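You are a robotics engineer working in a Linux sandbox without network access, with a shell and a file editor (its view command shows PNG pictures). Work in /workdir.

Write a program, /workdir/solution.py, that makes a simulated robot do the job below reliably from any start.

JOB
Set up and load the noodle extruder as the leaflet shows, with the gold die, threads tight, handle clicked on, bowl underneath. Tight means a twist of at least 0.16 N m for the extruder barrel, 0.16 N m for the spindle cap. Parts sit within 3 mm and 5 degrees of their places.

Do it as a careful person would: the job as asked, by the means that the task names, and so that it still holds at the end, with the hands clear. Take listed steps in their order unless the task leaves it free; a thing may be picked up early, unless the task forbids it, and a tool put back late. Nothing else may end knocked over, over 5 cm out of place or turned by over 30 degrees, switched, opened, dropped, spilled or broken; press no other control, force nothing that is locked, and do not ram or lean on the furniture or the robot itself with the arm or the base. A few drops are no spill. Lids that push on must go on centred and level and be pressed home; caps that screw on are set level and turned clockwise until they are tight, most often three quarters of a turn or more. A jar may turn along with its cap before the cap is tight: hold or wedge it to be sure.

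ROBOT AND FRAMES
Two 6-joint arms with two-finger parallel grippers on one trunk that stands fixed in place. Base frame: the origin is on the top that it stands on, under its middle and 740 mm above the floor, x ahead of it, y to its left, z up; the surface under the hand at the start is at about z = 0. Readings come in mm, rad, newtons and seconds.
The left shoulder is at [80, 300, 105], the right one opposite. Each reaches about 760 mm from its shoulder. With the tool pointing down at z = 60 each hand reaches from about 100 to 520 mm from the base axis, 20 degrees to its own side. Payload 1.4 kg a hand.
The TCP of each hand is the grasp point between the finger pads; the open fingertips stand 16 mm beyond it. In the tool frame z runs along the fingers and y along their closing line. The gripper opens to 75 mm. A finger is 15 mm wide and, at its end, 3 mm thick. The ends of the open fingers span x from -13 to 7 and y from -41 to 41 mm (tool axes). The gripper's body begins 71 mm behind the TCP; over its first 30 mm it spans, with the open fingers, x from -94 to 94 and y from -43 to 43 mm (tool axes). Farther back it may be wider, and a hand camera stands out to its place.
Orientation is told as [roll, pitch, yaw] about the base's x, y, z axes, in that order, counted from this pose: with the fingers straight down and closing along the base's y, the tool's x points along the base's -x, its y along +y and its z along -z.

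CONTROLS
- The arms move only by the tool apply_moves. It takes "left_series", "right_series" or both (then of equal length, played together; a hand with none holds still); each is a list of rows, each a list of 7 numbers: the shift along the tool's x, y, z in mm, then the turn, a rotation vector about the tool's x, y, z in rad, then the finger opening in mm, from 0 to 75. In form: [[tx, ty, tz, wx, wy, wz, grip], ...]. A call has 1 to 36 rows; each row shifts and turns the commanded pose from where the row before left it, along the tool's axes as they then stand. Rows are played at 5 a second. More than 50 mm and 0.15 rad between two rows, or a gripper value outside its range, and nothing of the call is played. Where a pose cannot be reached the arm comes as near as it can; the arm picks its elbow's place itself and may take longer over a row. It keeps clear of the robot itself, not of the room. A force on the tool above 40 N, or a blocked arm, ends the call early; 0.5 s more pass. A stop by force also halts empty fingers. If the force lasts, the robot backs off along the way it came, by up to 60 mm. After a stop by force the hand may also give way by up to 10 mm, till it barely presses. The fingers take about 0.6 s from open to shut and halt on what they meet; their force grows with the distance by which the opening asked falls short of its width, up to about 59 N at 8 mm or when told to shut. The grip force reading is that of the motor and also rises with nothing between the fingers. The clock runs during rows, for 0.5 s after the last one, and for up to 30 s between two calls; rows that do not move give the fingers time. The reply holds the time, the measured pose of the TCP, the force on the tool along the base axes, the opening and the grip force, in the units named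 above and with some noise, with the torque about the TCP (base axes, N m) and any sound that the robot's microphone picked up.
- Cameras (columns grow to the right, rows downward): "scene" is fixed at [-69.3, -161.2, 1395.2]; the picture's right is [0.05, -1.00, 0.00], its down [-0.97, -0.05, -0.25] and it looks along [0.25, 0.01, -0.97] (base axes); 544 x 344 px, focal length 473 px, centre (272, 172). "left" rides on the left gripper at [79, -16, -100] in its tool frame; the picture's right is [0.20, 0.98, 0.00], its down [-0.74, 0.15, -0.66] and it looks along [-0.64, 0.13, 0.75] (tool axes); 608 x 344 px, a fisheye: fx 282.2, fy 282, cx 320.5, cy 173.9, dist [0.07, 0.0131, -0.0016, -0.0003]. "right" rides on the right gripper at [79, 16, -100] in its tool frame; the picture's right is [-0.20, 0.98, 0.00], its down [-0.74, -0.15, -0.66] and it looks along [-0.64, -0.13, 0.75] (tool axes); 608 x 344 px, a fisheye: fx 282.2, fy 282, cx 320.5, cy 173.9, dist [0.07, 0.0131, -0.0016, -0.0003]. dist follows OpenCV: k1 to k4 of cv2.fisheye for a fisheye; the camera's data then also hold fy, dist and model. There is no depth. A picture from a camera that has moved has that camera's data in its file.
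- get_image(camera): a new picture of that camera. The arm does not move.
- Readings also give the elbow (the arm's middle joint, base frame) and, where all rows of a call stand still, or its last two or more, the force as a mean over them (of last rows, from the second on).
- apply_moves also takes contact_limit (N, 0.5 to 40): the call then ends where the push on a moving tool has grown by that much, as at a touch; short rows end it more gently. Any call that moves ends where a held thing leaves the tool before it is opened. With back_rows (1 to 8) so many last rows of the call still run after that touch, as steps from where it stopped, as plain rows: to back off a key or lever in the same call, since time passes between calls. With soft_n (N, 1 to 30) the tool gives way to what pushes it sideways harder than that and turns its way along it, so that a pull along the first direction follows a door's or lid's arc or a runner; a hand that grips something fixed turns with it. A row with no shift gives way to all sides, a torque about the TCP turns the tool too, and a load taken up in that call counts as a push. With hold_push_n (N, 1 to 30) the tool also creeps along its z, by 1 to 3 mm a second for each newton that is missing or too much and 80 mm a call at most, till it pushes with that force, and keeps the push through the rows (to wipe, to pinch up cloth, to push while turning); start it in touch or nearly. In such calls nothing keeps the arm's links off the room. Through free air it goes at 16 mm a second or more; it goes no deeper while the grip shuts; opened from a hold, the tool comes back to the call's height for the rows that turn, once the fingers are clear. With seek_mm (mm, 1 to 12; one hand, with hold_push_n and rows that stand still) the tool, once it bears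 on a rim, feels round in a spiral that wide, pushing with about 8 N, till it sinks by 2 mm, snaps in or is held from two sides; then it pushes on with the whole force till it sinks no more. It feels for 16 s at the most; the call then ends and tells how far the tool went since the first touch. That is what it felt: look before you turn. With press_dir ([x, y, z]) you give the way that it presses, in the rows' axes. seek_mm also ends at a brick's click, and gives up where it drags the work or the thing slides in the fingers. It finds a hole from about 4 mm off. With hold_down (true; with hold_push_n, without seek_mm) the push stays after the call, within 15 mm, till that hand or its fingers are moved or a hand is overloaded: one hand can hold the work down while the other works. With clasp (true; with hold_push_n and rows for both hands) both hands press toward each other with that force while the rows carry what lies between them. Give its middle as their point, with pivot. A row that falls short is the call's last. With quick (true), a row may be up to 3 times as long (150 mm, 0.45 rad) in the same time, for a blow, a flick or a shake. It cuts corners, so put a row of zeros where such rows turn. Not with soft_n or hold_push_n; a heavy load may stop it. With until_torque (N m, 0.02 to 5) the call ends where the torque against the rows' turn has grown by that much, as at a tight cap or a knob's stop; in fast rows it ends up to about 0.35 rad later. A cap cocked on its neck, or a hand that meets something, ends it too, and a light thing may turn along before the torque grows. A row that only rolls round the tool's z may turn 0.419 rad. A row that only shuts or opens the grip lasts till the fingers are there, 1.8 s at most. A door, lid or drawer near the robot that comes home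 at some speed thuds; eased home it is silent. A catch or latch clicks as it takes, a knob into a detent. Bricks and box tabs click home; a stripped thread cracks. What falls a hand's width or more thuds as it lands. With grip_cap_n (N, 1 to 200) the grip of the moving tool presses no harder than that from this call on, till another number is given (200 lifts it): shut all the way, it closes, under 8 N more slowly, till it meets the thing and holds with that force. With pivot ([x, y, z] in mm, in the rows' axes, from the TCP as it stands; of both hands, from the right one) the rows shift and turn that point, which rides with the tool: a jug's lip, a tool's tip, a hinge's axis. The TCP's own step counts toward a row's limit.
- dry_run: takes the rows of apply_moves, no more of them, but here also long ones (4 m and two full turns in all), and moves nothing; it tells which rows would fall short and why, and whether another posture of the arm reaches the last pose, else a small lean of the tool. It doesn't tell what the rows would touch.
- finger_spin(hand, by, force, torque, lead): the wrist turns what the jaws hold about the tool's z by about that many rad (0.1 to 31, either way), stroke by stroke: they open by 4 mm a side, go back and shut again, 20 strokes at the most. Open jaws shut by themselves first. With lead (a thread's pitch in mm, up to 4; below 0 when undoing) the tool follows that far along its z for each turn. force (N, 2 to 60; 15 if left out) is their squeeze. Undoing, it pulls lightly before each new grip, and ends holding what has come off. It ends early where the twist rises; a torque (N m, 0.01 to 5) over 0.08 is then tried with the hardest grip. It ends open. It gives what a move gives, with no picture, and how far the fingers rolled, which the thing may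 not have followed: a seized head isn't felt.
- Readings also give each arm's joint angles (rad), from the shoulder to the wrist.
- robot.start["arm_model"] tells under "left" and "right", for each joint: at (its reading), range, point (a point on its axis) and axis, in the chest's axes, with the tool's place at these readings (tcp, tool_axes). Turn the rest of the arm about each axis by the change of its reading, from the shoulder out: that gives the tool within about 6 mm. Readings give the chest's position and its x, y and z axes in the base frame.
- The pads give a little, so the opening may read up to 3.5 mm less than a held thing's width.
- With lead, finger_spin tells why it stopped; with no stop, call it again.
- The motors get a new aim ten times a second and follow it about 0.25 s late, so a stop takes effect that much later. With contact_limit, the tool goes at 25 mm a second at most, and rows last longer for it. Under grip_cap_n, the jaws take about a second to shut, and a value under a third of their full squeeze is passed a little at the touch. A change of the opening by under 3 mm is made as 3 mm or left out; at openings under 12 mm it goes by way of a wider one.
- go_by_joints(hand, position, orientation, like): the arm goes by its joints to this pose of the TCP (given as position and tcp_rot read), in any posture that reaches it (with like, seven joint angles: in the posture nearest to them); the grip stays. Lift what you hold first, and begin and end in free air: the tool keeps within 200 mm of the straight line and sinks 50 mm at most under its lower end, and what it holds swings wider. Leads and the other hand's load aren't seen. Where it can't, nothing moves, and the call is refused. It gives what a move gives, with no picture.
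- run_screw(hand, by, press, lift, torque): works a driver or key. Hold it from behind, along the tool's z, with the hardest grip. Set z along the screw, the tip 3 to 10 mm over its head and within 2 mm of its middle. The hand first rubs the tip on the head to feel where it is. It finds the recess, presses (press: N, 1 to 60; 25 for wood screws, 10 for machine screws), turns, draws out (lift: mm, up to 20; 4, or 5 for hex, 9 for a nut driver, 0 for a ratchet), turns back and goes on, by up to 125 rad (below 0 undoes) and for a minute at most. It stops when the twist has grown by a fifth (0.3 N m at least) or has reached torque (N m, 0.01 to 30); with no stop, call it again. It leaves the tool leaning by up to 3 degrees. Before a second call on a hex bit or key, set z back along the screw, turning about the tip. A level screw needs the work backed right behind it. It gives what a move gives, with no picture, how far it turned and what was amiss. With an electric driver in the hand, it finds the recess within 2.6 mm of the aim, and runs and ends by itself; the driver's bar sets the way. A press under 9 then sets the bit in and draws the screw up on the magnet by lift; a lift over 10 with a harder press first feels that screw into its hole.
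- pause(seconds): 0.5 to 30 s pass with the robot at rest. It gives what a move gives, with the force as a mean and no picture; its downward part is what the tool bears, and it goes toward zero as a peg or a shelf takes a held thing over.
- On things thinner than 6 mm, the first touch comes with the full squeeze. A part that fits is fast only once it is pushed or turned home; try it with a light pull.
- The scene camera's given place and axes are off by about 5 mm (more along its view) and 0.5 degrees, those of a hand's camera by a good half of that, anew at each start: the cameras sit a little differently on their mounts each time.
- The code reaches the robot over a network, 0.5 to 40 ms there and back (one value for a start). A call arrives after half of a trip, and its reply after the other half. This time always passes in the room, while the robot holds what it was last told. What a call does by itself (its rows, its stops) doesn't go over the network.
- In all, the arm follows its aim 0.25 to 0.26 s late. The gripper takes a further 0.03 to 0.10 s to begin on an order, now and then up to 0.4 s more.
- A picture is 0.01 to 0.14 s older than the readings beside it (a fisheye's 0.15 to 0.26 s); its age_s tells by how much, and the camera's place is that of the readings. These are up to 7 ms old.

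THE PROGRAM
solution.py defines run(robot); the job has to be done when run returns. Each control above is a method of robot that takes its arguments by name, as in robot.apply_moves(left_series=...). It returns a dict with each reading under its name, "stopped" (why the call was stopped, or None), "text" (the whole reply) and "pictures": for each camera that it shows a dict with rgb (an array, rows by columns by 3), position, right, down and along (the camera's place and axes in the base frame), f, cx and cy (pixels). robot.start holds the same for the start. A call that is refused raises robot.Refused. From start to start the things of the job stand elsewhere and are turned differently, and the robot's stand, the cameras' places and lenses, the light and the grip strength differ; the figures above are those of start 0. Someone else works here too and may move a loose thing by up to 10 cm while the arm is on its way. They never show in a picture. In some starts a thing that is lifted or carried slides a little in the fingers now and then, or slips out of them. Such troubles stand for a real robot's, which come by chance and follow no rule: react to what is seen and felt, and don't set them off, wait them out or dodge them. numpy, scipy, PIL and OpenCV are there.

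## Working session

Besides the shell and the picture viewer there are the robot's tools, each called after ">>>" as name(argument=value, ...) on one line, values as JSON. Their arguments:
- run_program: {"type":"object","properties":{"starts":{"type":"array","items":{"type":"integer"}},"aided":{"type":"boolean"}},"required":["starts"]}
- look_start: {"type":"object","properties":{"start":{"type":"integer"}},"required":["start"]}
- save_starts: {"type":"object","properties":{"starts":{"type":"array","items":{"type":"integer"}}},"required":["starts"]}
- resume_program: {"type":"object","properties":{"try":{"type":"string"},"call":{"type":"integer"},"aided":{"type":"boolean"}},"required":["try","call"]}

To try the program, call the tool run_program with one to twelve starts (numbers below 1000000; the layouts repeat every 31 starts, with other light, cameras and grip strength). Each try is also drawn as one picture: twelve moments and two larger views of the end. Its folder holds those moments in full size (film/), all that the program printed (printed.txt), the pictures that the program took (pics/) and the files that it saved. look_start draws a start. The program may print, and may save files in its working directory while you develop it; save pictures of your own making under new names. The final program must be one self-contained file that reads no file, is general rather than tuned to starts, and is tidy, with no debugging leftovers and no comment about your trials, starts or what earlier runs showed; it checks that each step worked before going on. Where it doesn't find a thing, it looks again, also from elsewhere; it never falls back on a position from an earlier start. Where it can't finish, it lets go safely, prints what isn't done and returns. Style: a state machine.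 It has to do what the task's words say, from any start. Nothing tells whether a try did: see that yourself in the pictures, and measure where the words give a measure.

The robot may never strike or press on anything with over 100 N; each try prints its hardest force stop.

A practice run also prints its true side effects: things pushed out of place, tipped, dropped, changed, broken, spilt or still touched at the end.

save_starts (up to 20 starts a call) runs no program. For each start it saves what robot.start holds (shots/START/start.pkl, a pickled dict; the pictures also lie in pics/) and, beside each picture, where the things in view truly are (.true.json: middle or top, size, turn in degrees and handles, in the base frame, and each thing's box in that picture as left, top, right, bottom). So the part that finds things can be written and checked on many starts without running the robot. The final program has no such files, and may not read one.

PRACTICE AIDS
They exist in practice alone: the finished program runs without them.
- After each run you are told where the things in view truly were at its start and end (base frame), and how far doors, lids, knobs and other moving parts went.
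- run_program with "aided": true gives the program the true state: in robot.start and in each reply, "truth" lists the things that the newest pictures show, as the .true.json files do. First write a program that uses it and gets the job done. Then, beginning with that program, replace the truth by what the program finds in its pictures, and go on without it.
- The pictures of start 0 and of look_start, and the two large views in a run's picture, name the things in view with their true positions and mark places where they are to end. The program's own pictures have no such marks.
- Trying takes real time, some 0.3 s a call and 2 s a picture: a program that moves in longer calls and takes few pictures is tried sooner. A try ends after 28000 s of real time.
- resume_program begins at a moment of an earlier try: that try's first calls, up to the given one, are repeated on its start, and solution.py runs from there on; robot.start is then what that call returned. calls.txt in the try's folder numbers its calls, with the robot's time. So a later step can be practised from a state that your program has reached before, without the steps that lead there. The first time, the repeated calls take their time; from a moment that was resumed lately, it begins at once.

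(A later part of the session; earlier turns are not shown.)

```bash
cd /workdir; wc -l src/*.py; cat src/80_job.py
```

```text
   31 src/00_head.py
   80 src/10_geometry.py
   93 src/20_shapes.py
  103 src/30_kinematics.py
  263 src/40_calibration.py
   86 src/50_parts.py
  250 src/55_vision.py
  155 src/60_arm.py
  170 src/70_cell.py
  170 src/75_steps.py
  418 src/80_job.py
 1819 total
# --------------------------------------------------------- the state machine

PITCH = 3.0   # of both threads
TWIST = 0.25  # N m at which a stroke ends; well over the 0.16 asked for


class Job:
    """Each state is the method of its name, and returns the next state."""
    PATIENCE = 12  # setbacks in one step

    def __init__(self, robot):
        self.robot, self.cell = robot, Cell(robot)
        self.planner, self.stand = Planner(self.cell), self.cell.stand
        self.steps, self.arm = make_steps(), self.cell.arms[0]
        self.views = [arm.view(robot.start) for arm in self.cell.arms]
        self.surveyed, self.setbacks = False, 0
        self.fastened = 0   # how often the present part has been screwed or pressed
        self.tight = False  # whether that ended in a high twist or a click
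        self.place, self.way = None, 0  # the held part's pose at the release, in the stand's frame, and its way in

    def advance(self, state):
        try:
            return getattr(self, state.name.lower())()
        except (Setback, self.robot.Refused) as trouble:
            print(f"{state.name}: {trouble}")
            return State.END if state is State.FINISH else State.RECOVER

    @property
    def step(self):
        return self.steps[0]

    @property
    def part(self):
        return self.cell.parts[self.step.name]

    @property
    def helper(self):
        return self.cell.partner(self.arm)

    @property
    def mounted(self):
        """The present part as a shape of the stand, if it is on it."""
        last = self.stand.shapes[-1]
        return last if isinstance(last, Part) and last.name == self.step.name else None

    def resume(self):
        """The state that suits what is known."""
        if not self.steps:
            return State.FINISH
        if not self.surveyed:
            return State.SURVEY
        if self.stand.pose is None:
            return State.FIND
        if self.arm.load is not None:
            return State.CARRY
        if self.mounted:
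            return State.CHECK
        return State.FIND if self.part.pose is None else State.PICK

    # ---- finding things

    def survey(self):
        cell, views = self.cell, self.views
        for arm in cell.arms:
            arm.take_over()
            for angles in SURVEY * arm.mirror:
                arm.travel([angles])
                views.append(arm.look())
            arm.travel([PARK * arm.mirror])
        points, seen = calibrate(views, [arm.model for arm in cell.arms])
        for arm in cell.arms:
            learn_table_tint(arm.model, views)
        cell.fixtures = find_leaflet(points[seen > 2], cell.random)
        if identify([self.stand], views, WORKSPACE, cell.things(self.stand)):
            self.views = []
            raise Setback("the stand was not found")
        cell.table = self.stand.pose[2, 3]
        identify([part for part in cell.parts.values() if part is not self.stand], views, WORKSPACE, cell.things())
        self.planner.spots, self.surveyed = bare_spots(views, cell.table), True
        cell.confirm(self.stand, cell.look_at(cell.arms, self.stand.middle + 40 * Z, 300, 50))
        return self.resume()

    def find(self):
        """Looks for the stand or the part around its last place, then all over the table."""
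        cell, views = self.cell, []
        part = self.stand if self.stand.pose is None else self.part
        idle = [arm for arm in cell.arms if arm.load is None]
        for arm in idle:
            cell.park(arm)
        if part in cell.whereabouts:
            centre = cell.whereabouts[part][:3, 3] * [1, 1, 0] + 20 * Z
            for _ in range(4):
                views += cell.look_at(idle, centre, 290, 55, [view.eye for view in views])
            identify([part], views, np.clip(centre[:2] + [[-150], [150]], *WORKSPACE), cell.things())
        if part.pose is None:
            for arm in idle:
                cell.park(arm)
            views += [view for arm in idle for view in cell.sweep(arm)]
            if identify([part], views, WORKSPACE, cell.things()):
                raise Setback(f"the {part.name} was not found")
        return self.resume()

    # ---- holding and moving a part

    def pick(self):
        cell, step, part = self.cell, self.step, self.part
        self.arm, hold, relayed = self.planner.pick(step)
        arm, planned = self.arm, part.pose
        cell.park(self.helper)
        arm.open(step.opening)
        cell.go(arm, arm.model.joints(backed_off(planned @ hold, 65)))
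        for distance in (25, 0):
            cell.confirm(part, [arm.look()])
            off = misfit(part.pose, planned, part.middle)
            if norm(off[:3]) > 10 or norm(off[3:]) > 12 * DEG:
                raise Setback(f"the {part.name} lies differently")
            arm.settle(backed_off(part.pose @ hold, distance), 1.2 + distance / 15, step=7)
        arm.shut(step.force)
        if not step.fits(arm.width):
            raise Setback(f"the fingers did not close on the {part.name}")
        arm.load, arm.hold = part, inverse(hold)
        arm.glide(shift((6 if self.under_the_plate() else 45) * Z) @ arm.goal, 6)
        self.measure_load(arm.look())
        return State.SET_DOWN if relayed else State.CARRY

    def under_the_plate(self):
        return self.step.sideways and Box([-125, -90, 0], [125, 90, 75]).distance(
            apply(inverse(self.stand.pose), self.arm.carried.middle)) < 0

    def measure_load(self, view):
        """Finds how the part sits in the fingers, between which it may have swung."""
        arm, part = self.arm, self.part
        blockers = self.cell.things()
        starts = view.tool @ about(5 * Z, turn(Y, np.array([0, -12, 12, -26, 26, -45, 45]) * DEG)) @ arm.hold
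        for tried, spread in ((starts[:1], (4, 6)), (starts, (6, 10))):
            (support,), (held,) = best_fit([[part.at(pose)] for pose in tried], [spread], [view], [0], blockers)
            if support > 0.55:
                break
        if support < 0.3 or not self.step.fits(arm.width):
            raise Setback(f"the {part.name} cannot be made out in the fingers")
        arm.hold = inverse(view.tool) @ held.pose

    def lower(self, tool, depth, guided=np.inf):
        """Lowers the hand from the tool pose, till the depth is reached or it bears on something; returns the depth."""
        arm, aim = self.arm, 0.0
        while True:
            reached = (tool[:3, 3] - arm.tool[:3, 3])[2]
            if reached > depth - 0.7 or aim > reached + 9:
                return reached
            if reached < guided and aim:
                arm.correct(shift(-aim * Z) @ tool)
            aim += 2 if reached < guided + 6 or reached > depth - 8 else 5
            arm.follow([shift(-aim * Z) @ tool], still=0)

    def let_go(self, opening):
        arm = self.arm
        arm.load = None
        arm.relax()
        arm.open(opening)
        arm.glide(backed_off(arm.goal, 45), 5)

    def set_down(self):
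        """Leaves the held part on a bare place of the table, to be taken anew."""
        arm, part = self.arm, self.part
        self.cell.park(self.helper)
        above = shift(35 * Z) @ self.planner.set_down(self.step, arm)
        self.cell.go(arm, arm.model.joints(above))
        arm.settle(shift(-20 * Z) @ above, 2)
        self.lower(arm.goal, 25)
        part.pose = arm.carried.pose
        self.let_go(self.step.opening)
        self.setbacks += 1
        return self.resume() if self.setbacks < self.PATIENCE else State.FINISH

    def carry(self):
        """Brings the part to just over its entry, while the other hand's camera watches."""
        cell, step, arm = self.cell, self.step, self.arm
        cost, tools = self.planner.on_stand(step, arm, inverse(arm.hold)[None])
        self.way, _, index = np.unravel_index(cost.argmin(), cost.shape)
        there = self.under_the_plate()
        if there:
            index = norm(rotvec(inverse(arm.tool) @ tools[0])).argmin()
        elif cost.min() > 200:
            return State.SET_DOWN
        self.place = shift(step.release * Z) @ SPINS[index]
        cell.confirm(self.stand, self.watch(), arm.carried)
        if not there:
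            cell.go(arm, arm.model.joints(self.way_in()[0]))
            self.gauge()
            for pose in self.way_in():
                arm.settle(pose, 2, step=6)
        return State.SEAT

    def way_in(self):
        return self.step.ways_in(self.stand.pose, self.stand.pose @ self.place @ inverse(self.arm.hold))[self.way]

    def watch(self, *unlike):
        """A view of the entry by the other hand, from where it is not in the way."""
        arm, poses = self.arm, self.way_in()[::-1]
        future = arm.model.joints(np.array([*poses, backed_off(poses[0], 45)]))
        target = apply(self.stand.pose, (self.step.entry + 12) * Z)
        return self.cell.look_at([self.helper], target, 190, 25, unlike, [*future[joint_room(future) > -1], arm.q])

    def gauge(self):
        """Measures the held part against the stand, from its own hand's camera and from two places of the other's."""
        arm, side = self.arm, self.helper.look()
        others = [side] if side.shows(arm.carried.middle[None]).all() and norm(side.eye - arm.carried.middle) < 400 else self.watch()
        others += self.watch(*[view.eye for view in others] * 2)
        own = arm.look()
        self.measure_load(own)
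        (support, _), (stand, held) = best_fit([[copy(self.stand), arm.carried]], [(5, 3), (0.3, 0.5)], others, [3, 3],
                                               [arm.hand, *self.cell.things(self.stand)])
        if support < 0.35:
            raise Setback("the stand does not match the pictures")
        self.stand.pose = stand.pose
        self.fit_closely(held, [own, *others], [arm.hand])
        arm.hold = inverse(own.tool) @ held.pose

    def fit_closely(self, part, views, blockers):
        """Refines the part together with the top of the assembly, where it goes."""
        high = [shape.corners[:, 2].max() > self.step.entry - 12.5 for shape in self.stand.shapes]
        top, rest = (replace(self.stand, shapes=[shape for shape, up in zip(self.stand.shapes, high) if up == wanted])
                     for wanted in (True, False))
        fit_edges([top, part], [(1, 0.1), (2, 4)], views, [0] + [1] * (len(views) - 1), (3, 2.5, 2, 1.5, 1.5),
                  blockers + [rest] * bool(rest.shapes))
        self.stand.pose = top.pose

    def seat(self):
        """Lines the part up, lowers it into its place and lets go."""
        step, arm = self.step, self.arm
        for _ in range(3):
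            self.gauge()
            over, foot = self.way_in()[-1], arm.hold[:3, 3]
            miss = norm((apply(over, foot) - apply(arm.tool, foot))[:2])
            arm.settle(over, 0.6, foot, 4)
            if miss < 3:
                break
        depth = step.entry + 7 - step.release
        inside = min(10, depth - 3)
        reached = self.lower(over, depth + 3 * (step.fastening is not State.CHECK or step.sideways), 6)
        if reached < inside and not step.sideways:
            self.rub(over, inside)
            reached = self.lower(over, depth, -np.inf)
        if reached < inside:
            raise Setback(f"the {step.name} does not go in")
        self.fastened = 0
        if step.fastening is State.PRESS:
            self.push_home(22)
        self.stand.shapes.append(self.part.at(self.place))
        self.part.pose = None
        self.let_go(step.parting)
        return State.CHECK

    def rub(self, over, inside):
        """Rubs the part lightly to and fro on the rim that it bears on, till it sinks in."""
        arm, rows = self.arm, np.arange(1, 37)
        ahead = unit(over[:3, 2] * [1, 1, 0])
        advance, swing = np.interp(rows, [0, 24, 36], [-5, 6, 0]), np.interp(rows, [0, 24, 36], [5, 5, 0])
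        offsets = np.outer(advance, ahead) + np.outer(swing * np.sin(rows * np.pi / 3), np.cross(Z, ahead))
        for chunk in np.split(offsets, 12):
            arm.follow(shift(chunk - 15 * Z) @ over, -2 * Z, still=0)
            if (over[:3, 3] - arm.tool[:3, 3])[2] > inside + 0.5:
                return

    # ---- fastening and checking

    def screw(self):
        """Turns the part clockwise, stroke by stroke, till the fingers slip at well over the twist asked for."""
        cell, step = self.cell, self.step
        self.arm, grip, angles = self.planner.stroke(step)
        arm, origin = self.arm, self.stand.pose
        circle = origin @ shift((step.release - 2) * Z) @ turn(Z, angles) @ grip
        cell.park(self.helper)
        arm.open()
        cell.go(arm, arm.model.joints(backed_off(circle[0], 40)))
        self.fastened, self.tight, snug = self.fastened + 1, False, False
        for stroke in range(12):
            cell.confirm(self.stand, [arm.look()])
            tools = shift(apply(self.stand.pose, step.entry * Z) - apply(origin, step.entry * Z)) @ circle
            arm.settle(tools[0], 1.2)
            arm.shut(max(20, 3 * stroke))
            if not step.fits(arm.width):
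                raise Setback(f"the fingers did not close on the {step.name}")
            if snug:
                turned, self.tight = self.tighten(tools)
                snug = turned < len(tools)
            else:
                turned = self.twist(tools)
                snug = turned < len(tools)
            self.mounted.pose[2, 3] = max(step.seat, self.mounted.pose[2, 3] - PITCH * turned * 5 / 360)
            arm.open()
            if self.tight:
                self.let_go(OPEN)
                return State.CHECK
            arm.follow([*tools[turned - 1:0:-2], tools[0]])
        raise Setback(f"the {step.name} does not get tight")

    def tighten(self, tools):
        """Turns on in small steps till the twist is high; returns how many poses were passed, and whether it is."""
        arm, readings = self.arm, [0, 0]
        for count, (a, b) in enumerate(zip(tools, tools[1:]), 2):
            for pose in line(a, b, 15):
                arm.follow([pose], still=0)
                readings.append(arm.torque[2])
                if min(readings[-2:]) > 0.3 or min(readings[-4:]) > TWIST:
                    return count, True
            if count > 8:
                return count, False

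    def twist(self, tools):
        """Follows the stroke till the twist rises; returns how many of its poses were passed."""
        try:
            self.arm.follow(tools[1:], until_torque=TWIST)
        except Setback as stop:
            if "torque" not in str(stop):
                raise
            return max(1, norm(rotvec(inverse(self.arm.tool) @ tools)).argmin())
        return len(tools)

    def push_home(self, most):
        """Pushes down harder and harder, till the click is heard or the fingers slide."""
        arm = self.arm
        pose, arm.sounds = arm.tool, ""
        for force in range(4, most + 1, 3):
            arm.follow([pose], -force * Z)
            self.tight = "snap" in arm.sounds or "click" in arm.sounds
            if self.tight or norm(arm.tool[:3, 3] - pose[:3, 3]) > 7:
                break
        arm.follow([pose], -force / 2 * Z)

    def press(self):
        """Presses the handle home with the tips of the shut fingers."""
        cell, step = self.cell, self.step
        self.arm, tool = self.planner.poke(step, self.stand.pose @ self.mounted.pose)
        arm, origin = self.arm, self.stand.pose
        cell.park(self.helper)
        arm.shut(20)
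        cell.go(arm, arm.model.joints(shift(35 * Z) @ tool))
        cell.confirm(self.stand, [arm.look()])
        above = shift(apply(self.stand.pose, step.entry * Z) - apply(origin, step.entry * Z) + 7 * Z) @ tool
        arm.settle(above, 1, 16 * Z)
        self.fastened += 1
        if self.lower(above, 14, 5) < 11:
            self.push_home(34)
        self.let_go(0)
        arm.open()
        return State.CHECK

    def check(self):
        """Measures how the part sits on the assembly, and goes on to fasten it, to the next step, or to mend it."""
        cell, step, part, stand = self.cell, self.step, self.part, self.stand
        target, views = apply(stand.pose, (step.entry + 10) * Z), []
        for arm, elevation in ((self.arm, 50), (self.helper, 25)):
            views += cell.look_at([arm], target, 190, elevation, [view.eye for view in views])
        cell.confirm(stand, views)
        expected = stand.shapes.pop().pose
        spun = shift(-expected[:3, 3]) @ expected
        level = [expected, *shift(np.outer([step.seat, step.seat + 6], Z)) @ spun]
        cocked = shift(step.entry * Z) @ SPINS[::6] @ turn(Y, 14 * DEG) @ inverse(SPINS[::6]) @ spun
        for starts in (level, [*level, *cocked]):
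            (_, support), fitted = best_fit([[copy(stand), part.at(stand.pose @ start)] for start in starts],
                                            [(3, 2), (4, 6)], views, [0, 2], cell.things(stand))
            if support > 0.5:
                break
        stand.pose, part.pose = (each.pose for each in fitted)
        if support < 0.3:
            cell.lose(part, part.pose)
            raise Setback(f"the {step.name} is not on the stand")
        self.fit_closely(part, views, [])
        offset = inverse(stand.pose) @ part.pose
        aside, height = norm(apply(offset, part.centre * Z)[:2]), offset[2, 3]
        loose = step.fastening is not State.CHECK and not self.tight
        if not self.fastened and (aside > step.play or tilt_of(offset) > 4 * DEG
                                  or height > (step.release if loose else step.seat) + 2.5):
            raise Setback(f"the {step.name} does not sit right")
        stand.shapes.append(part.at(offset))
        part.pose = None
        if step.fastening is not State.CHECK and (loose or height > step.seat + 2):
            return step.fastening if self.fastened < 3 else State.FINISH
        self.steps.pop(0)
        self.setbacks, self.fastened, self.tight = 0, 0, False
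        return self.resume()

    # ---- trouble and the end

    def recover(self):
        """Takes stock of what the hand holds, and gets it clear of the things."""
        arm, cell = self.arm, self.cell
        self.setbacks += 1
        if self.setbacks >= self.PATIENCE:
            return State.FINISH
        if not self.surveyed:
            return State.SURVEY
        arm.relax()
        if arm.load is not None and not self.step.fits(arm.width):
            cell.lose(arm.load, arm.carried.pose)
            arm.load = None
        close = self.stand.pose is not None and cell.gaps(arm, arm.q[None], arm.width)[0, :2].min() < 20
        if arm.load is None and close:
            self.let_go(min(OPEN, max(arm.opening, arm.width + 14)))
        elif close and not self.under_the_plate():
            arm.glide(shift(45 * Z) @ arm.goal, 6)
        return self.resume()

    def finish(self):
        for step in self.steps:
            print(f"not done: {step.name}")
        if self.arm.load is not None:
            self.set_down()
        for arm in self.cell.arms if self.surveyed else ():
            self.cell.park(arm)
        return State.END


def run(robot):
    job, state = Job(robot), State.SURVEY
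    while state is not State.END:
        state = job.advance(state)
```

```bash
cd /workdir; cat src/00_head.py src/10_geometry.py src/20_shapes.py src/30_kinematics.py src/50_parts.py
```

```text
"""Sets up and loads the noodle extruder in the order of its leaflet.

The hand cameras survey the table, which also calibrates the arms. Parts are
found and measured by fitting edge models to the pictures. A state machine then
takes each part through finding, picking, placing, fastening and checking.

Lengths are in mm, angles in rad, forces in N. A pose is a 4 x 4 matrix; most
functions also take whole stacks of them.
"""
import itertools
from copy import copy
from dataclasses import dataclass, field, replace
from enum import Enum, auto
from functools import cached_property
from operator import itemgetter

import cv2
import numpy as np
from scipy import ndimage, sparse
from scipy.sparse.csgraph import connected_components, dijkstra
from scipy.spatial import ConvexHull
from scipy.spatial.distance import cdist
from scipy.spatial.transform import Rotation

DEG = np.pi / 180
X, Y, Z = np.eye(3)
first = itemgetter(0)


class Setback(Exception):
    """A move or a check did not come out as planned."""
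# ------------------------------------------------------------------ geometry

def norm(v):
    return np.sqrt((v * v).sum(-1))


def unit(v):
    return v / (norm(v)[..., None] + 1e-12)


def skew(v):
    s = np.zeros(v.shape + (3,))
    s[..., 2, 1], s[..., 0, 2], s[..., 1, 0] = v[..., 0], v[..., 1], v[..., 2]
    return s - np.swapaxes(s, -1, -2)


def shift(v):
    v = np.asarray(v, float)
    pose = np.zeros(v.shape[:-1] + (4, 4)) + np.eye(4)
    pose[..., :3, 3] = v
    return pose


def turn(axis, angle):
    """The rotation about a unit axis through the origin."""
    angle, k = np.asarray(angle, float)[..., None, None], skew(axis)
    matrix = np.sin(angle) * k + (1 - np.cos(angle)) * (k @ k)
    pose = np.zeros(matrix.shape[:-2] + (4, 4)) + np.eye(4)
    pose[..., :3, :3] += matrix
    return pose


def spin(vector):
    return turn(unit(vector), norm(vector))


def rotvec(pose):
    return Rotation.from_matrix(pose[..., :3, :3]).as_rotvec()


def inverse(pose):
    return np.linalg.inv(pose)


def apply(pose, points):
    return np.asarray(points, float) @ np.swapaxes(pose[..., :3, :3], -1, -2) + (
        pose[..., None, :3, 3] if pose.ndim > 2 else pose[:3, 3])


def about(point, pose):
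    """The same rotation, about an axis through the point."""
    return shift(point) @ pose @ shift(-np.asarray(point))


def between(a, b):
    """The shortest rotation that takes direction a to direction b."""
    axis = np.cross(a, b)
    return turn(unit(axis) if norm(axis) > 1e-9 else X, np.arctan2(norm(axis), a @ b))


def line(a, b, step):
    """Poses along the straight way from a to b, without a."""
    twist, way = rotvec(inverse(a) @ b), b[:3, 3] - a[:3, 3]
    count = int(np.ceil(max(norm(way), 300 * norm(twist), 1e-3) / step))
    t = np.arange(1, count + 1)[:, None] / count
    return shift(t * way) @ a @ spin(t * twist)


def tilt_of(pose):
    return np.arccos(np.clip(pose[..., 2, 2], -1, 1))


def heading_of(vector):
    return np.arctan2(vector[..., 1], vector[..., 0])


def segment_distance(points, a, b):
    way = b - a
    t = np.clip(((points - a) * way).sum(-1) / (way * way).sum(-1), 0, 1)
    return norm(points - a - t[..., None] * way)
# -------------------------------------------------------------------- shapes

class Lathe:
    """A solid of revolution about z, from its profile of (radius, height)."""

    def __init__(self, profile, rims=(), at=(0, 0, 0), outline=True):
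        self.profile, self.at = np.array(profile, float), np.array(at, float)
        self.rims, self.outline = rims, outline
        self.corners = apply(turn(Z, np.arange(16) * np.pi / 8), self.profile @ [X, Z]).reshape(-1, 3) + self.at

    def edges(self, eye, step):
        """Points and directions along the rims and the outline seen from eye."""
        eye, points, along = eye - self.at, [np.zeros((0, 3))], [np.zeros((0, 3))]
        for r, z in self.profile[list(self.rims)]:
            a = np.linspace(0, 2 * np.pi, max(10, int(6.28 * r / step)), endpoint=False)
            points.append(np.c_[r * np.cos(a), r * np.sin(a), z + 0 * a])
            along.append(np.c_[-np.sin(a), np.cos(a), 0 * a])
        for (r0, z0), (r1, z1) in zip(self.profile, self.profile[1:]):
            if z1 <= z0 or not self.outline:
                continue
            cosine = (r0 - (r1 - r0) * (z0 - eye[2]) / (z1 - z0)) / (norm(eye[:2]) + 1e-9)
            count = int(np.hypot(r1 - r0, z1 - z0) / step + 0.5)
            if abs(cosine) >= 1 or not count:
                continue
            t = (np.arange(count)[:, None] + 0.5) / count
            for a in heading_of(eye) + np.arccos(cosine) * np.array([1, -1]):
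                radial = np.array([np.cos(a), np.sin(a), 0])
                way = (r1 - r0) * radial + (z1 - z0) * Z
                points.append(r0 * radial + z0 * Z + t * way)
                along.append(np.tile(unit(way), (count, 1)))
        return np.vstack(points) + self.at, np.vstack(along)

    def hides(self, eye, points):
        """Which of the points this solid hides from the eye."""
        d, e = points - eye, eye - self.at
        (r0, z0), (r1, z1) = self.profile[:-1].T[..., None], self.profile[1:].T[..., None]
        far, flat = 1 - 1.5 / norm(d), z0 == z1
        with np.errstate(all="ignore"):
            t = (z0 - e[2]) / d[:, 2]
            r = np.hypot(e[0] + t * d[:, 0], e[1] + t * d[:, 1])
            hit = flat & (t > 0) & (t < far) & ((r - r0) * (r - r1) < 0)
            slope = (r1 - r0) / (z1 - z0)
            r = r0 + slope * (e[2] - z0)
            a = d[:, 0] ** 2 + d[:, 1] ** 2 - (slope * d[:, 2]) ** 2
            b = d[:, :2] @ e[:2] - r * slope * d[:, 2]
            root = np.sqrt(b * b - a * (e[:2] @ e[:2] - r * r))
            for t in ((-b - root) / a, (root - b) / a):
                z = e[2] + t * d[:, 2]
                hit |= (t > 0) & (t < far - 0.02) & ((z - z0) * (z - z1) < 0)
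        return hit.any(0)

    def distance(self, points):
        """Signed distance to the cylinder or tube around the solid."""
        p, (r, z) = points - self.at, self.profile.T
        out = np.hypot(p[..., 0], p[..., 1])
        out = np.maximum(out - r.max(), r.min() - out) if r.min() else out - r.max()
        up = np.abs(p[..., 2] - (z.max() + z.min()) / 2) - np.ptp(z) / 2
        return np.hypot(np.maximum(out, 0), np.maximum(up, 0)) + np.minimum(np.maximum(out, up), 0)


class Convex:
    """The convex hull of some points, grown by a margin."""

    def __init__(self, corners, margin=0.0):
        self.corners = np.array(corners, float)
        self.planes = np.unique(ConvexHull(self.corners).equations.round(6), axis=0)
        self.planes[:, 3] -= margin

    def hides(self, eye, points):
        rate = (points - eye) @ self.planes[:, :3].T + 1e-12
        t = -(self.planes[:, :3] @ eye + self.planes[:, 3]) / rate
        enter = np.where(rate < 0, t, 0).max(1)
        return np.maximum(enter, 0) < np.where(rate > 0, t, 1).min(1).clip(max=1)


class Box(Convex):
    def __init__(self, low, high, drawn=True):
        super().__init__(list(itertools.product(*zip(low, high))), -0.1)
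        self.low, self.high, self.drawn = np.array(low, float), np.array(high, float), drawn

    def edges(self, eye, step):
        points, along = [np.zeros((0, 3))], [np.zeros((0, 3))]
        for axis, size in enumerate(self.high - self.low):
            if self.drawn and size > 30:
                run = np.arange(step / 2, size, step)[:, None] * np.eye(3)[axis]
                starts = self.corners[self.corners[:, axis] == self.low[axis]]
                points.append((starts[:, None] + run).reshape(-1, 3))
                along.append(np.tile(np.eye(3)[axis], (len(points[-1]), 1)))
        return np.vstack(points), np.vstack(along)

    def distance(self, points):
        out = np.abs(points - (self.low + self.high) / 2) - (self.high - self.low) / 2
        return norm(np.maximum(out, 0)) + np.minimum(out.max(-1), 0)
# ---------------------------------------------------------------- kinematics

SIDES = {"left": 1.0, "right": -1.0}
DOWN = turn(Y, np.pi)
TOOL = DOWN @ shift([44, 0, 166.3])
LOWEST = np.array([-2.58, -1.536, 0.5, -1.536, -1.536, -2.059])
HIGHEST = np.array([2.58, 2.059, 3.054, 1.536, 1.536, 2.059])
STIFFNESS = np.array([80, 80, 80, 10, 10, 10.0])  # N m / rad
JOINT_AXES = np.array([Z, Y, Y, Y, X, Z])
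# Balls that cover the links: place along the chain of joints, and radius.
LINK_BALLS = np.array([(1.4, 40), (1.7, 40), (2, 50), (2.2, 50), (2.4, 45), (2.6, 42), (2.8, 38), (3, 38), (4, 36)])


def link_frames(side, q):
    """The frames of the six joints and of the tool, stacked along axis -3."""
    offsets = [[60, 300 * side, 105], [20, 0, 0], [0, 0, 264], [245, 0, 60], [0, 0, -74], [0, 0, 0]]
    steps = shift(offsets) @ turn(JOINT_AXES, q - np.array([0, 0, 90, 90, 0, 0]) * DEG)
    frames = list(itertools.accumulate(np.moveaxis(steps, -3, 0), np.matmul))
    return np.stack(frames + [frames[-1] @ TOOL], -3)


def forward(side, q):
    return link_frames(side, q)[..., -1, :, :]


def backward(side, pose):
    """The joint angles for a tool pose; NaN where it is too far away."""
    hand = pose @ inverse(TOOL)
    wrist = hand[..., :3, 3] - [60, 300 * side, 105]
    yaw = heading_of(wrist)
    local = turn(Z, -yaw) @ hand
    pitch = np.arctan2(local[..., 0, 2], local[..., 2, 2])
    sway = -np.arcsin(np.clip(local[..., 1, 2], -1, 1))
    roll = np.arctan2(local[..., 1, 0], local[..., 1, 1])
    out = norm(wrist[..., :2]) - 20 + 74 * np.sin(pitch)
    up = wrist[..., 2] + 74 * np.cos(pitch)
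    forearm = np.hypot(245, 60)
    with np.errstate(invalid="ignore"):
        bend = np.arccos((out ** 2 + up ** 2 - 264 ** 2 - forearm ** 2) / (2 * 264 * forearm))
    lift = np.arctan2(out, up) - np.arctan2(forearm * np.sin(bend), 264 + forearm * np.cos(bend))
    elbow = bend + np.arctan2(60, 245)
    return np.stack([yaw, lift, elbow, (pitch - lift - elbow) % (2 * np.pi) - np.pi, sway, roll], -1)


def joint_room(q):
    """How far the joints are from their nearest limit."""
    return np.nan_to_num(np.minimum(q - LOWEST, HIGHEST - q).min(-1), nan=-1)


def joint_axes(frames):
    """Directions of the joints' axes, and a point on each."""
    return (frames[..., :6, :3, :3] @ JOINT_AXES[..., None])[..., 0], frames[..., :6, :3, 3]


def joint_torques(frames, point, force):
    """The torques (N m) that a force at a point puts on the joints."""
    axes, origins = joint_axes(frames)
    return (np.cross(point[..., None, :] - origins, np.asarray(force)[..., None, :]) * axes).sum(-1) / 1000


def gravity_torques(frames):
    origins = np.moveaxis(frames[..., :3, 3], -2, 0)
    hand = origins[6] + frames[..., 6, :3, :3] @ np.array([-30, 0, -90])
    masses = [(1.4, (origins[1] + origins[2]) / 2), (1.0, (origins[2] + origins[3]) / 2),
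              (0.45, (origins[3] + origins[4]) / 2), (0.35, origins[4]), (0.8, hand)]
    return sum(joint_torques(frames, centre, -9.81 * mass * Z) * (np.arange(6) <= link)
               for link, (mass, centre) in enumerate(masses, 1))


def camera_mount(side):
    """The hand camera's nominal pose in the tool frame."""
    right, along = np.array([0.2025 * side, 0.9793, 0]), np.array([-0.643, 0.1335 * side, 0.7541])
    mount = shift([79, -16 * side, -100.2])
    mount[:3, :3] = Rotation.from_matrix(np.c_[right, np.cross(along, right), along]).as_matrix()
    return mount


def hand_balls(side, opening):
    """Balls (x, y, z, radius) in the tool frame that cover the gripper."""
    finger = np.array([(4, 1.5, 14, 2), (-3, 1.5, 14, 2), (3, 2.5, 7, 3), (-8, 2.5, 7, 3), (2, 3, 0, 4),
                       (-14, 3, 0, 4), (1, 4, -8, 5), (-20, 4, -8, 5), (0, 6, -17, 7), (-28, 5, -17, 6),
                       (-1, 8, -27, 8), (-37, 7, -27, 7), (-4, 11, -38, 11), (-30, 11, -40, 11),
                       (-55, 11, -46, 11), (-85, 12, -55, 13), (-5, 12, -54, 13)]) + [0, opening / 2, 0, 0]
    body = [(x, y, -82, 15) for x in (-82, -44, -6) for y in (-30, 0, 30)]
    body += [(-44, 0, z, 31) for z in (-105, -135, -165)]
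    body += [(88, -18 * side, -110, 22), (45, -9 * side, -120, 14), (10, 0, -122, 14)]
    return np.vstack([finger, finger * [1, -1, 1, 1], body])


def hand_solids(opening, margin):
    """Convex pieces in the tool frame that hide things from the hand's camera."""
    tip = [(6.6, 0, 16), (6.6, 2.8, 16), (-4, 0, 16), (-4, 2.8, 16)]
    waist = [(6.6, 0, -11), (6.6, 7.3, -11), (-28, 0, -11), (-28, 7.3, -11)]
    root = [(6.6, 0, -48), (6.6, 23, -48), (-60, 0, -48), (-60, 23, -48)]
    slide = [(x, y, z) for x in (6.6, -97) for y in (0, 24) for z in (-48, -72)]
    pieces = [np.array(piece) + [0, opening / 2, 0] for piece in (tip + waist, waist + root, slide)]
    body = list(itertools.product((-94, 12), (-43, 43), (-101, -69)))
    return [Convex(piece * [1, s, 1], margin) for piece in pieces for s in (1, -1)] + [Convex(body, margin)]


def joint_distance(a, b):
    """Roughly how far the hand moves between two sets of joint angles."""
    return norm((a - b) * [400, 350, 350, 260, 230, 220])
# --------------------------------------------------------------------- parts

@dataclass(eq=False)
class Part:
    """A thing's shapes in its own frame (z up when assembled), and where it is believed to be.

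    A part that is mounted on another becomes one of its shapes.
    """
    name: str
    shapes: list
    colours: tuple
    centre: float         # height of the middle of its bulk
    radius: float         # of its bulk
    rests: tuple          # tilts (degrees) at which it may lie about
    falls: tuple = ()     # further tilts at which it may end up
    mass: float = 0.0     # kg
    round: bool = True
    marks: list = field(default_factory=list)  # colours, height and radius of further patches to spot it by
    pose: np.ndarray = None

    @property
    def middle(self):
        return apply(self.pose, self.centre * Z)

    @property
    def corners(self):
        return apply(self.pose, np.vstack([shape.corners for shape in self.shapes]))

    def at(self, pose):
        return replace(self, pose=pose)

    def distance(self, points):
        local = apply(inverse(self.pose), points)
        return np.min([shape.distance(local) for shape in self.shapes], 0)

    def overlaps(self, other):
        return (other.distance(self.middle) < 0.6 * self.radius or other.distance(self.corners).min() < -12
                or other.round and norm(self.middle - other.middle) < 0.8 * (self.radius + other.radius))

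    def hides(self, eye, points):
        back = inverse(self.pose)
        eye, points = apply(back, eye), apply(back, points)
        return np.any([shape.hides(eye, points) for shape in self.shapes], 0)

    def edges(self, eye, step):
        """Points and directions along the edges that can be seen from the eye."""
        own_eye = apply(inverse(self.pose), eye)
        points, along = map(np.vstack, zip(*(shape.edges(own_eye, step) for shape in self.shapes)))
        seen = ~np.any([shape.hides(own_eye, points) for shape in self.shapes], 0)
        return apply(self.pose, points[seen]), along[seen] @ self.pose[:3, :3].T


def make_parts():
    die = [(0, 0), (21.2, 0), (21.8, 0.8), (21.8, 21.8), (20.8, 21.8), (20.8, 1.6), (0, 1.6)]
    stand = [Box([-80, -65, 0], [80, 55, 7.3], drawn=False), Box([-90, -75, 7.3], [90, 64.5, 15]),
             Lathe([(5.4, 15), (5.4, 76)], at=(70, 0, 0)), Lathe([(5.4, 15), (5.4, 76)], at=(-70, 0, 0)),
             Box([-80, -34, 76], [80, 34, 81.3]),
             Lathe([(26.3, 81.3), (26.3, 93), (22.9, 93), (22.9, 81.3), (17.8, 81.3)], (1, 2, 4))]
    barrel = [Lathe([(27.6, 15), (27.6, 0), (30, 0), (30, 15), (22.6, 15)], (1, 2, 3)),
              Lathe([(25, 15), (25, 78), (22.6, 78), (22.6, 15)], (1, 2))]
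    cap = [Lathe([(0, 24.5), (25.9, 24.5), (25.9, 0), (28.7, 0), (28.7, 29.6), (0, 29.6)], (2, 3, 4)),
           Lathe([(10, 29.6), (10, 39.5), (0, 39.5)], (1,)),
           Lathe([(5.3, 39.5), (5.3, 81.5), (3.7, 81.5), (3.7, 91.8), (0, 91.8)], (3,))]
    dough = [Lathe([(0, 0), (16, 0), (19, 3.5), (19, 58.5), (16, 62), (0, 62)], (1, 4))]
    piston = [Lathe([(0, 0), (21, 0), (22, 1), (22, 9.3), (0, 9.3)], (2, 3)),
              Lathe([(7.6, 9.3), (7.6, 23.6), (0, 23.6)], (1,))]
    handle = [Lathe([(0, 0.3), (11.7, 0.3), (11.7, 21.4), (0, 21.4)], (1, 2)),
              Box([10, -6.5, 7.5], [55, 6.5, 16.5]), Box([-55, -6.5, 7.5], [-10, 6.5, 16.5])]
    bowl = [Lathe([(0, 0), (22, 0), (31, 7), (38, 14), (42.5, 21), (45.8, 29), (50.2, 37.2), (47.4, 37.2), (37, 17), (0, 6)],
                  (6, 7))]
    metal, gold = ("steel", "white"), ("gold", "pale gold")
    return {part.name: part for part in (
        Part("stand", stand, ("brown",), 10, 60, (0,), round=False),
        Part("bowl", bowl, ("white",), 24, 36, (0, 13), (), 0.12),
        Part("handle", handle, ("red",), 12, 11, (0,), (90, 180), 0.03, round=False),
        Part("gold die", [Lathe(die, (2, 3, 5))], gold, 11, 17, (0, 15), (90, 180), 0.05),
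        Part("slotted die", [Lathe(die, (2, 3))], metal, 11, 17, (0, 15)),
        Part("barrel", barrel, metal, 39, 25, (95,), (0, 180), 0.15),
        Part("dough", dough, ("dough",), 31, 18, (0, 90), (), 0.08),
        Part("piston", piston, ("white",), 7, 16, (0, 15), (90, 135), 0.02),
        Part("cap", cap, metal, 14, 22, (75, 92, 108), (0,), 0.15, marks=[(gold, 35, 9)]))}


def fixture(name, shapes, pose=np.eye(4)):
    """A thing that is only in the way."""
    return Part(name, shapes, (), 0, 0, (), pose=pose)
```

```bash
cd /workdir; cat src/60_arm.py src/70_cell.py
```

```text
# ------------------------------------------------------------ driving an arm

OPEN = 75.0


class Arm:
    """Moves one arm to true poses, and keeps its readings and what it holds."""

    def __init__(self, robot, name):
        self.robot, self.name, self.side = robot, name, SIDES[name]
        self.model = Model(self.side)
        self.mirror = np.array([self.side, 1, 1, 1, self.side, self.side])
        self.opening, self.load, self.hold = OPEN, None, None
        self.q, self.way, self.sounds = np.zeros(6), np.zeros(6), ""
        self.read(robot.start)
        self.aim = self.goal = self.probe = None
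        # The joints are led by their drift, and by their friction in the direction of the move.
        self.drift, self.friction, self.heading = np.zeros(6), np.array([0.3, 0.3, 0.3, 0.4, 0.4, 0.4]) * DEG, np.zeros(6)

    def read(self, reply):
        raw = reply[f"{self.name}_joint angles"]
        q = self.mirror * [-raw[0], raw[1], raw[3], raw[4], raw[5] - np.pi / 2, raw[6]]
        self.way, self.q = np.where(np.abs(q - self.q) > 0.006, np.sign(q - self.q), self.way), q
        self.width = reply[f"{self.name}_grip_width"]
        self.force, self.torque = np.array(reply[f"{self.name}_force"]), np.array(reply[f"{self.name}_torque"])
        self.sounds += reply["text"].partition("heard")[2].partition("\n")[0]

    @property
    def tool(self):
        return self.model.tool(self.q, self.way)

    @property
    def carried(self):
        return self.load.at(self.tool @ self.hold)

    @property
    def hand(self):
        return fixture("hand", hand_solids(self.width, 1.5), self.tool)

    def balls(self, frames, opening, loaded):
        """Centres and radii of balls that cover the links, the hand and its load, in this order."""
        balls = hand_balls(self.side, opening)
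        if loaded and self.load is not None:
            held = self.load.at(self.hold)
            balls = np.vstack([balls, [*held.middle, 0.7 * held.radius], np.pad(held.corners[::5], ((0, 0), (0, 1)))])
        links = np.maximum(1 - np.abs(LINK_BALLS[:, :1] - np.arange(7)), 0) @ frames[..., :3, 3]
        return (np.concatenate([links, apply(frames[..., 6, :, :], balls[:, :3])], -2),
                np.r_[LINK_BALLS[:, 1], balls[:, 3]])

    def take_over(self):
        """Makes the commanded pose known again, by commanding the present one."""
        self.aim = np.clip(self.q + self.give(self.q), LOWEST + 0.02, HIGHEST - 0.02)
        pose = forward(self.side, self.aim)
        self.read(self.robot.go_by_joints(hand=self.name, position=pose[:3, 3].tolist(),
                                          orientation=Rotation.from_matrix((pose @ DOWN)[:3, :3]).as_euler("xyz").tolist()))
        self.goal, self.drift = self.tool, np.zeros(6)

    def give(self, q, push=(0, 0, 0)):
        """How far the soft joints must be led to bear the load and to push with it."""
        frames = link_frames(self.side, q)
        if self.load is None:
            return joint_torques(frames, frames[..., 6, :3, 3], push) / STIFFNESS
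        centre = (frames[..., 6, :, :] @ self.hold @ [0, 0, self.load.centre, 1])[..., :3]
        return joint_torques(frames, centre, 9.81 * self.load.mass * Z + push) / STIFFNESS

    def play(self, aims, **options):
        """Plays one row for each set of joint angles; raises Setback where the arm does not follow."""
        if not np.isfinite(aims).all():
            raise Setback("a pose is out of reach")
        aims = np.clip(aims, LOWEST + 0.01, HIGHEST - 0.01)
        poses = [forward(self.side, self.aim)]
        for pose in forward(self.side, aims):
            poses.extend(line(poses[-1], pose, 44))
        steps = inverse(np.array(poses[:-1])) @ poses[1:]
        rows = np.c_[steps[:, :3, 3], rotvec(steps), np.full(len(steps), self.opening)].round(6)
        for begin in range(0, len(rows), 36):
            reply = self.robot.apply_moves(**{f"{self.name}_series": rows[begin:begin + 36].tolist()}, **options)
            self.read(reply)
            if reply["stopped"] or "out of reach" in reply["text"]:
                self.take_over()
                raise Setback(reply["stopped"] or f"the {self.name} arm fell short")
        self.aim = aims[-1]

    def rest(self, rows=3, **options):
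        self.play(np.tile(self.aim, (rows, 1)), **options)

    def travel(self, corners):
        """Goes through the corners along straight lines in joint space, gently at each."""
        path, pace = [], 30 if self.load is None else 22
        for a, b in zip([self.aim - self.give(self.aim)] + list(corners), corners):
            t = np.linspace(0, np.pi, int(1.57 * joint_distance(a, b) / pace) + 3)[1:, None]
            path.extend(a + (b - a) * (1 - np.cos(t)) / 2)
        path = np.array(path + [path[-1]] * 2)
        self.play(path + self.give(path))
        self.goal, self.drift = self.model.tool(path[-1]), np.zeros(6)

    def follow(self, poses, push=(0, 0, 0), still=1, **options):
        """Plays one row for each true pose."""
        path = self.model.joints(np.array([self.tool, *poses]))
        headings = np.tanh(np.diff(path, axis=0) / (0.03 * DEG))
        aims = path[1:] + self.give(path[1:], np.array(push)) + self.drift + headings * self.friction
        self.goal, self.heading = poses[-1], headings[-1]
        self.play(np.vstack([aims] + [aims[-1]] * still), **options)

    def glide(self, pose, step=10):
        self.follow(line(self.goal, pose, step))

    def correct(self, pose, gain=0.4):
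        """Learns drift and friction from what the joints lack to the pose."""
        lack = np.nan_to_num(self.model.joints(pose) - self.model.joints(self.tool))
        self.drift = np.clip(self.drift + gain * lack, -3 * DEG, 3 * DEG)
        self.friction = np.clip(self.friction + gain * lack * self.heading, 0.05 * DEG, 1.2 * DEG)

    def settle(self, pose, tolerance=1.2, point=(0, 0, 0), step=10):
        """Glides to the pose and works off what a point of the tool lacks to its place."""
        self.glide(pose, step)
        for _ in range(9):
            self.correct(pose)
            off = misfit(self.tool, pose, apply(pose, point))
            if norm(off[:3] * [1, 1, 0.6]) < tolerance and norm(off[3:]) < 1.2 * DEG * tolerance ** 0.5:
                return
            self.follow([pose])
        if norm(off[:3]) > 5:
            raise Setback(f"the {self.name} hand is held back")

    def relax(self):
        """Stops pushing on whatever the hand touches."""
        self.goal, self.drift = self.tool, np.zeros(6)
        self.follow([self.goal])

    def open(self, opening=OPEN):
        self.opening = float(opening)
        self.rest(3)

    def shut(self, force):
        self.opening = 0.0
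        self.rest(1, grip_cap_n=force)
        for _ in range(6):
            before = self.width
            self.rest(2)
            if before - self.width < 0.6:
                break

    def view(self, reply):
        self.probe = View(reply["pictures"][self.name], self.model, self.q, self.way, self.width)
        return copy(self.probe)

    def would_see(self, q, points, blockers):
        """The share of the points that the camera would show from these joint angles."""
        self.probe.place(self.model.tool(q))
        return self.probe.shows(points, blockers).mean()

    def look(self):
        self.rest(2)
        return self.view(self.robot.get_image(camera=self.name))
# --------------------------------------------------------- room to move in

# Joint angles of the left arm from which its camera sees its half of the table, all well above it.
SURVEY = np.array([
    [-8, -8, 118, 81, 44, -89], [-4, -34, 128, 75, 48, -101], [-69, -16, 133, 75, 60, -82], [-63, -35, 122, 73, 24, -50],
    [-45, -18, 108, 82, -18, -57], [-83, -31, 117, 81, 16, 63], [48, -17, 111, 81, -8, 2], [12, -26, 116, 78, -2, 27],
    [-51, -8, 131, -26, 15, 64], [-9, -21, 137, 18, -57, 99], [8, -30, 133, 56, -58, 85], [61, -33, 137, 65, -52, 90],
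    [-35, 18, 58, 79, -19, 89], [-58, -3, 95, 72, 21, 70], [44, -6, 98, 79, -39, -43], [81, -29, 121, 78, -19, -69],
    [34, -34, 115, 69, -14, -25]]) * DEG
PARK = np.array([15, -20, 100, 70, 0, 0]) * DEG
UNSURVEYED = fixture("far side", [Box([525, -900, 0], [900, 900, 95]), Box([640, -900, 0], [900, 900, 900])])
CUBE = np.array(list(itertools.product((-1, 1), repeat=3)))
POLE = np.array([[0, 0, 0], [-60, 0, 900.0]])


class Cell:
    """The arms and the things on the table; finds free ways and viewpoints among them."""

    def __init__(self, robot):
        self.arms = [Arm(robot, name) for name in SIDES]
        self.parts, self.table = make_parts(), 0.0
        self.stand = self.parts["stand"]
        self.fixtures, self.whereabouts = [], {}
        self.random = np.random.default_rng(0)

    def partner(self, arm):
        return self.arms[arm is self.arms[0]]

    def things(self, *without):
        """What is known to stand on the table."""
        without += tuple(arm.load for arm in self.arms)
        things = [part for part in [*self.parts.values(), *self.fixtures] if part.pose is not None and part not in without]
        if self.stand.pose is None and self.stand in self.whereabouts:
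            last = self.whereabouts[self.stand]
            top = self.stand.at(last).corners[:, 2].max()
            things.append(fixture("stand, somewhere", [Box([-180, -135, 0], [180, 135, top])], last))
        return things

    def lose(self, part, pose):
        """Notes that the part is not at this pose, though probably near it."""
        self.whereabouts[part], part.pose = pose, None

    def confirm(self, part, views, *others):
        """Refines the pose of a thing that stands still; raises Setback if it is not there."""
        if not views:
            return
        blockers = [*self.things(part), *others, *(arm.hand for arm in self.arms)]
        turns = turn(Z, np.array([0] if part.round else [-8, -4, 0, 4, 8]) * DEG)
        lined = max((line_up(part, pose, views, 3, 3) for pose in about(part.middle, turns) @ part.pose), key=first)[1]
        (support,), (fitted,) = best_fit([[part.at(part.pose)], [part.at(lined)]], [(5, 5)], views,
                                         [0] + [2.5] * (len(views) - 1), blockers)
        if support < 0.35:
            self.lose(part, part.pose)
            raise Setback(f"the {part.name} is not where it was")
        part.pose = fitted.pose

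    def gaps(self, arm, q, opening, loaded=True, without=None, partner_at=None):
        """For each set of joint angles: the height over the table, the gap to things, and that to the robot."""
        centres, radii = arm.balls(arm.model.frames(q), opening, loaded)
        height = centres[..., 2] - self.table
        near = np.min([thing.distance(centres) for thing in [*self.things(without), UNSURVEYED]], 0)

        # The controller guards the robot by the readings alone, and wants a wide berth.
        frames, partner = link_frames(arm.side, q), self.partner(arm)
        centres, foot = arm.balls(frames, opening, loaded)[0], np.array([60, 300 * arm.side, 0])
        hand, shoulder, elbow = centres[:, len(LINK_BALLS):], frames[:, None, 1, :3, 3], frames[:, None, 2, :3, 3]
        own = np.minimum(segment_distance(centres, *POLE) - 50, norm(centres) - 88)
        own[:, len(LINK_BALLS):] = np.min([own[:, len(LINK_BALLS):], segment_distance(hand, foot, foot + 60 * Z) - 70,
                                           norm(hand - shoulder) - 65, segment_distance(hand, shoulder, elbow) - 45], 0)
        for angles in [partner.q] if partner_at is None else partner_at:
            others, sizes = partner.balls(link_frames(partner.side, angles), partner.opening, True)
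            own = np.minimum(own, (cdist(centres.reshape(-1, 3), others) - sizes - 60).min(1).reshape(own.shape))
        return (np.array([height, near, own]) - radii).min(-1).T

    def route(self, arm, goal, margin):
        """Corners of a way in joint space that keeps the margin, less near its ends; None if none is found."""
        ends = np.array([arm.q, goal])
        at_ends = self.gaps(arm, ends, arm.opening) - 1.5

        def free(q):
            growth = joint_distance(q[:, None], ends)[..., None] * [0.15, 0.15, 0.02]
            needed = np.minimum((at_ends + growth).min(1), [margin + BOARD, margin, 3])
            return (self.gaps(arm, q, arm.opening) > needed).all(1)

        lifted = arm.model.joints(shift(np.arange(30, 200, 40)[:, None, None] * Z) @ arm.model.tool(ends))
        share, scatter = self.random.uniform(-0.5, 1.5, (400, 1)).clip(0, 1), self.random.uniform(0.2, 1, (400, 1))
        around = arm.q + share * (goal - arm.q) + scatter * self.random.normal(
            [0, -15, -5, 5, 0, 0], [25, 25, 25, 30, 20, 20], (400, 6)) * DEG
        nodes = np.vstack([lifted.reshape(-1, 6), around, PARK * arm.mirror])
        nodes = nodes[joint_room(nodes) > 2 * DEG]
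        nodes = np.vstack([ends, nodes[free(nodes)]])
        length = joint_distance(nodes[:, None], nodes)
        cost, checked = length + 60 + length ** 2 / 5000, set()
        for _ in range(250):
            before, path = dijkstra(cost, indices=0, return_predecessors=True)[1], [1]
            while before[path[0]] >= 0:
                path.insert(0, before[path[0]])
            if path[0] != 0:
                return None
            for i, j in zip(path, path[1:]):
                if (i, j) not in checked and not free(np.linspace(nodes[i], nodes[j], int(length[i, j] / 14) + 3)).all():
                    cost[i, j] = cost[j, i] = 0
                    break
                checked.add((i, j))
            else:
                return nodes[path[1:]]
        return None

    def way(self, arm, goal):
        """The route with as wide a berth as there is."""
        routes = (self.route(arm, goal, margin) for margin in (70, 40, 20, 12) if joint_room(goal) > 0)
        return next((corners for corners in routes if corners is not None), None)

    def go(self, arm, goal):
        corners = self.way(arm, goal)
        if corners is None:
            raise Setback(f"no free way for the {arm.name} arm")
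        arm.travel(corners)

    def park(self, arm):
        if joint_distance(arm.q, PARK * arm.mirror) > 30:
            self.go(arm, PARK * arm.mirror)

    def viewpoint(self, arm, target, distance, elevation, unlike=(), partner_at=None):
        """Cost and joint angles of a clear view of the target, as square as may be to those from the eyes in `unlike`."""
        heading, roll, rise, sideways, upward, scale = self.random.uniform(
            [-180, -180, 8, -30, 8, 0.9], [180, 180, 85, 30, 26, 1.8], (12000, 6)).T
        cameras = (shift(target) @ turn(Z, heading * DEG) @ turn(Y, (90 + rise) * DEG) @ turn(Z, roll * DEG)
                   @ shift(-distance * scale[:, None] * Z) @ turn(Y, sideways * DEG) @ turn(X, -upward * DEG))
        q = arm.model.joints(cameras @ inverse(arm.model.mount))
        eyes = cameras[:, :3, 3]
        cost = 1.5 * scale + ((rise - elevation) / 35) ** 2 + joint_distance(q, arm.q) / 3000
        for eye in unlike:
            cost += 2 * (unit(eyes - target) @ unit(eye - target)) ** 2
        order = np.flatnonzero(joint_room(q) > 3 * DEG)
        order = order[np.argsort(cost[order])]
        partner = self.partner(arm)
        others, sizes = partner.balls(partner.model.frames(partner.q if partner_at is None else partner_at[0]), 40, False)
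        tall = [thing for thing in self.things() if thing.distance(target) > 30]
        around = target + np.vstack([CUBE * 25, CUBE * 25, CUBE * [70, 70, 20] - 55 * Z])
        around[:, 2] = np.maximum(around[:, 2], 10)
        options = [(np.inf, np.full(6, np.nan))]
        for batch in np.array_split(order, len(order) // 150 + 1) if len(order) else ():
            for i in batch[(self.gaps(arm, q[batch], arm.opening, partner_at=partner_at) > [60, 50, 8]).all(1)]:
                clear = (segment_distance(others[:, None], eyes[i], around[:8]) > sizes[:, None]).all(0).mean()
                options.append((cost[i] + 4 * (1 - arm.would_see(q[i], around, tall)) + 2 * (1 - clear), q[i]))
            if len(options) > 120:
                break
        return min(options, key=first)

    def look_at(self, arms, target, distance, elevation, unlike=(), partner_at=None):
        """A view of the target by the arm that has the best one, in a list that is empty if none has."""
        for _ in range(3):
            options = [(*self.viewpoint(arm, target, distance, elevation, unlike, partner_at), arm) for arm in arms]
            cost, q, arm = min(options, key=first)
            corners = self.way(arm, q) if np.isfinite(cost) else None
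            if corners is not None:
                arm.travel(corners)
                return [arm.look()]
        return []

    def sweep(self, arm):
        """Views of the arm's half of the table, from other places each time."""
        q = SURVEY * arm.mirror + self.random.uniform(-6, 6, SURVEY.shape) * DEG
        views = []
        for angles in q[(joint_room(q) > 0) & (self.gaps(arm, q, arm.opening) > [60, 30, 8]).all(1)]:
            self.go(arm, angles)
            views.append(arm.look())
        self.park(arm)
        return views
```

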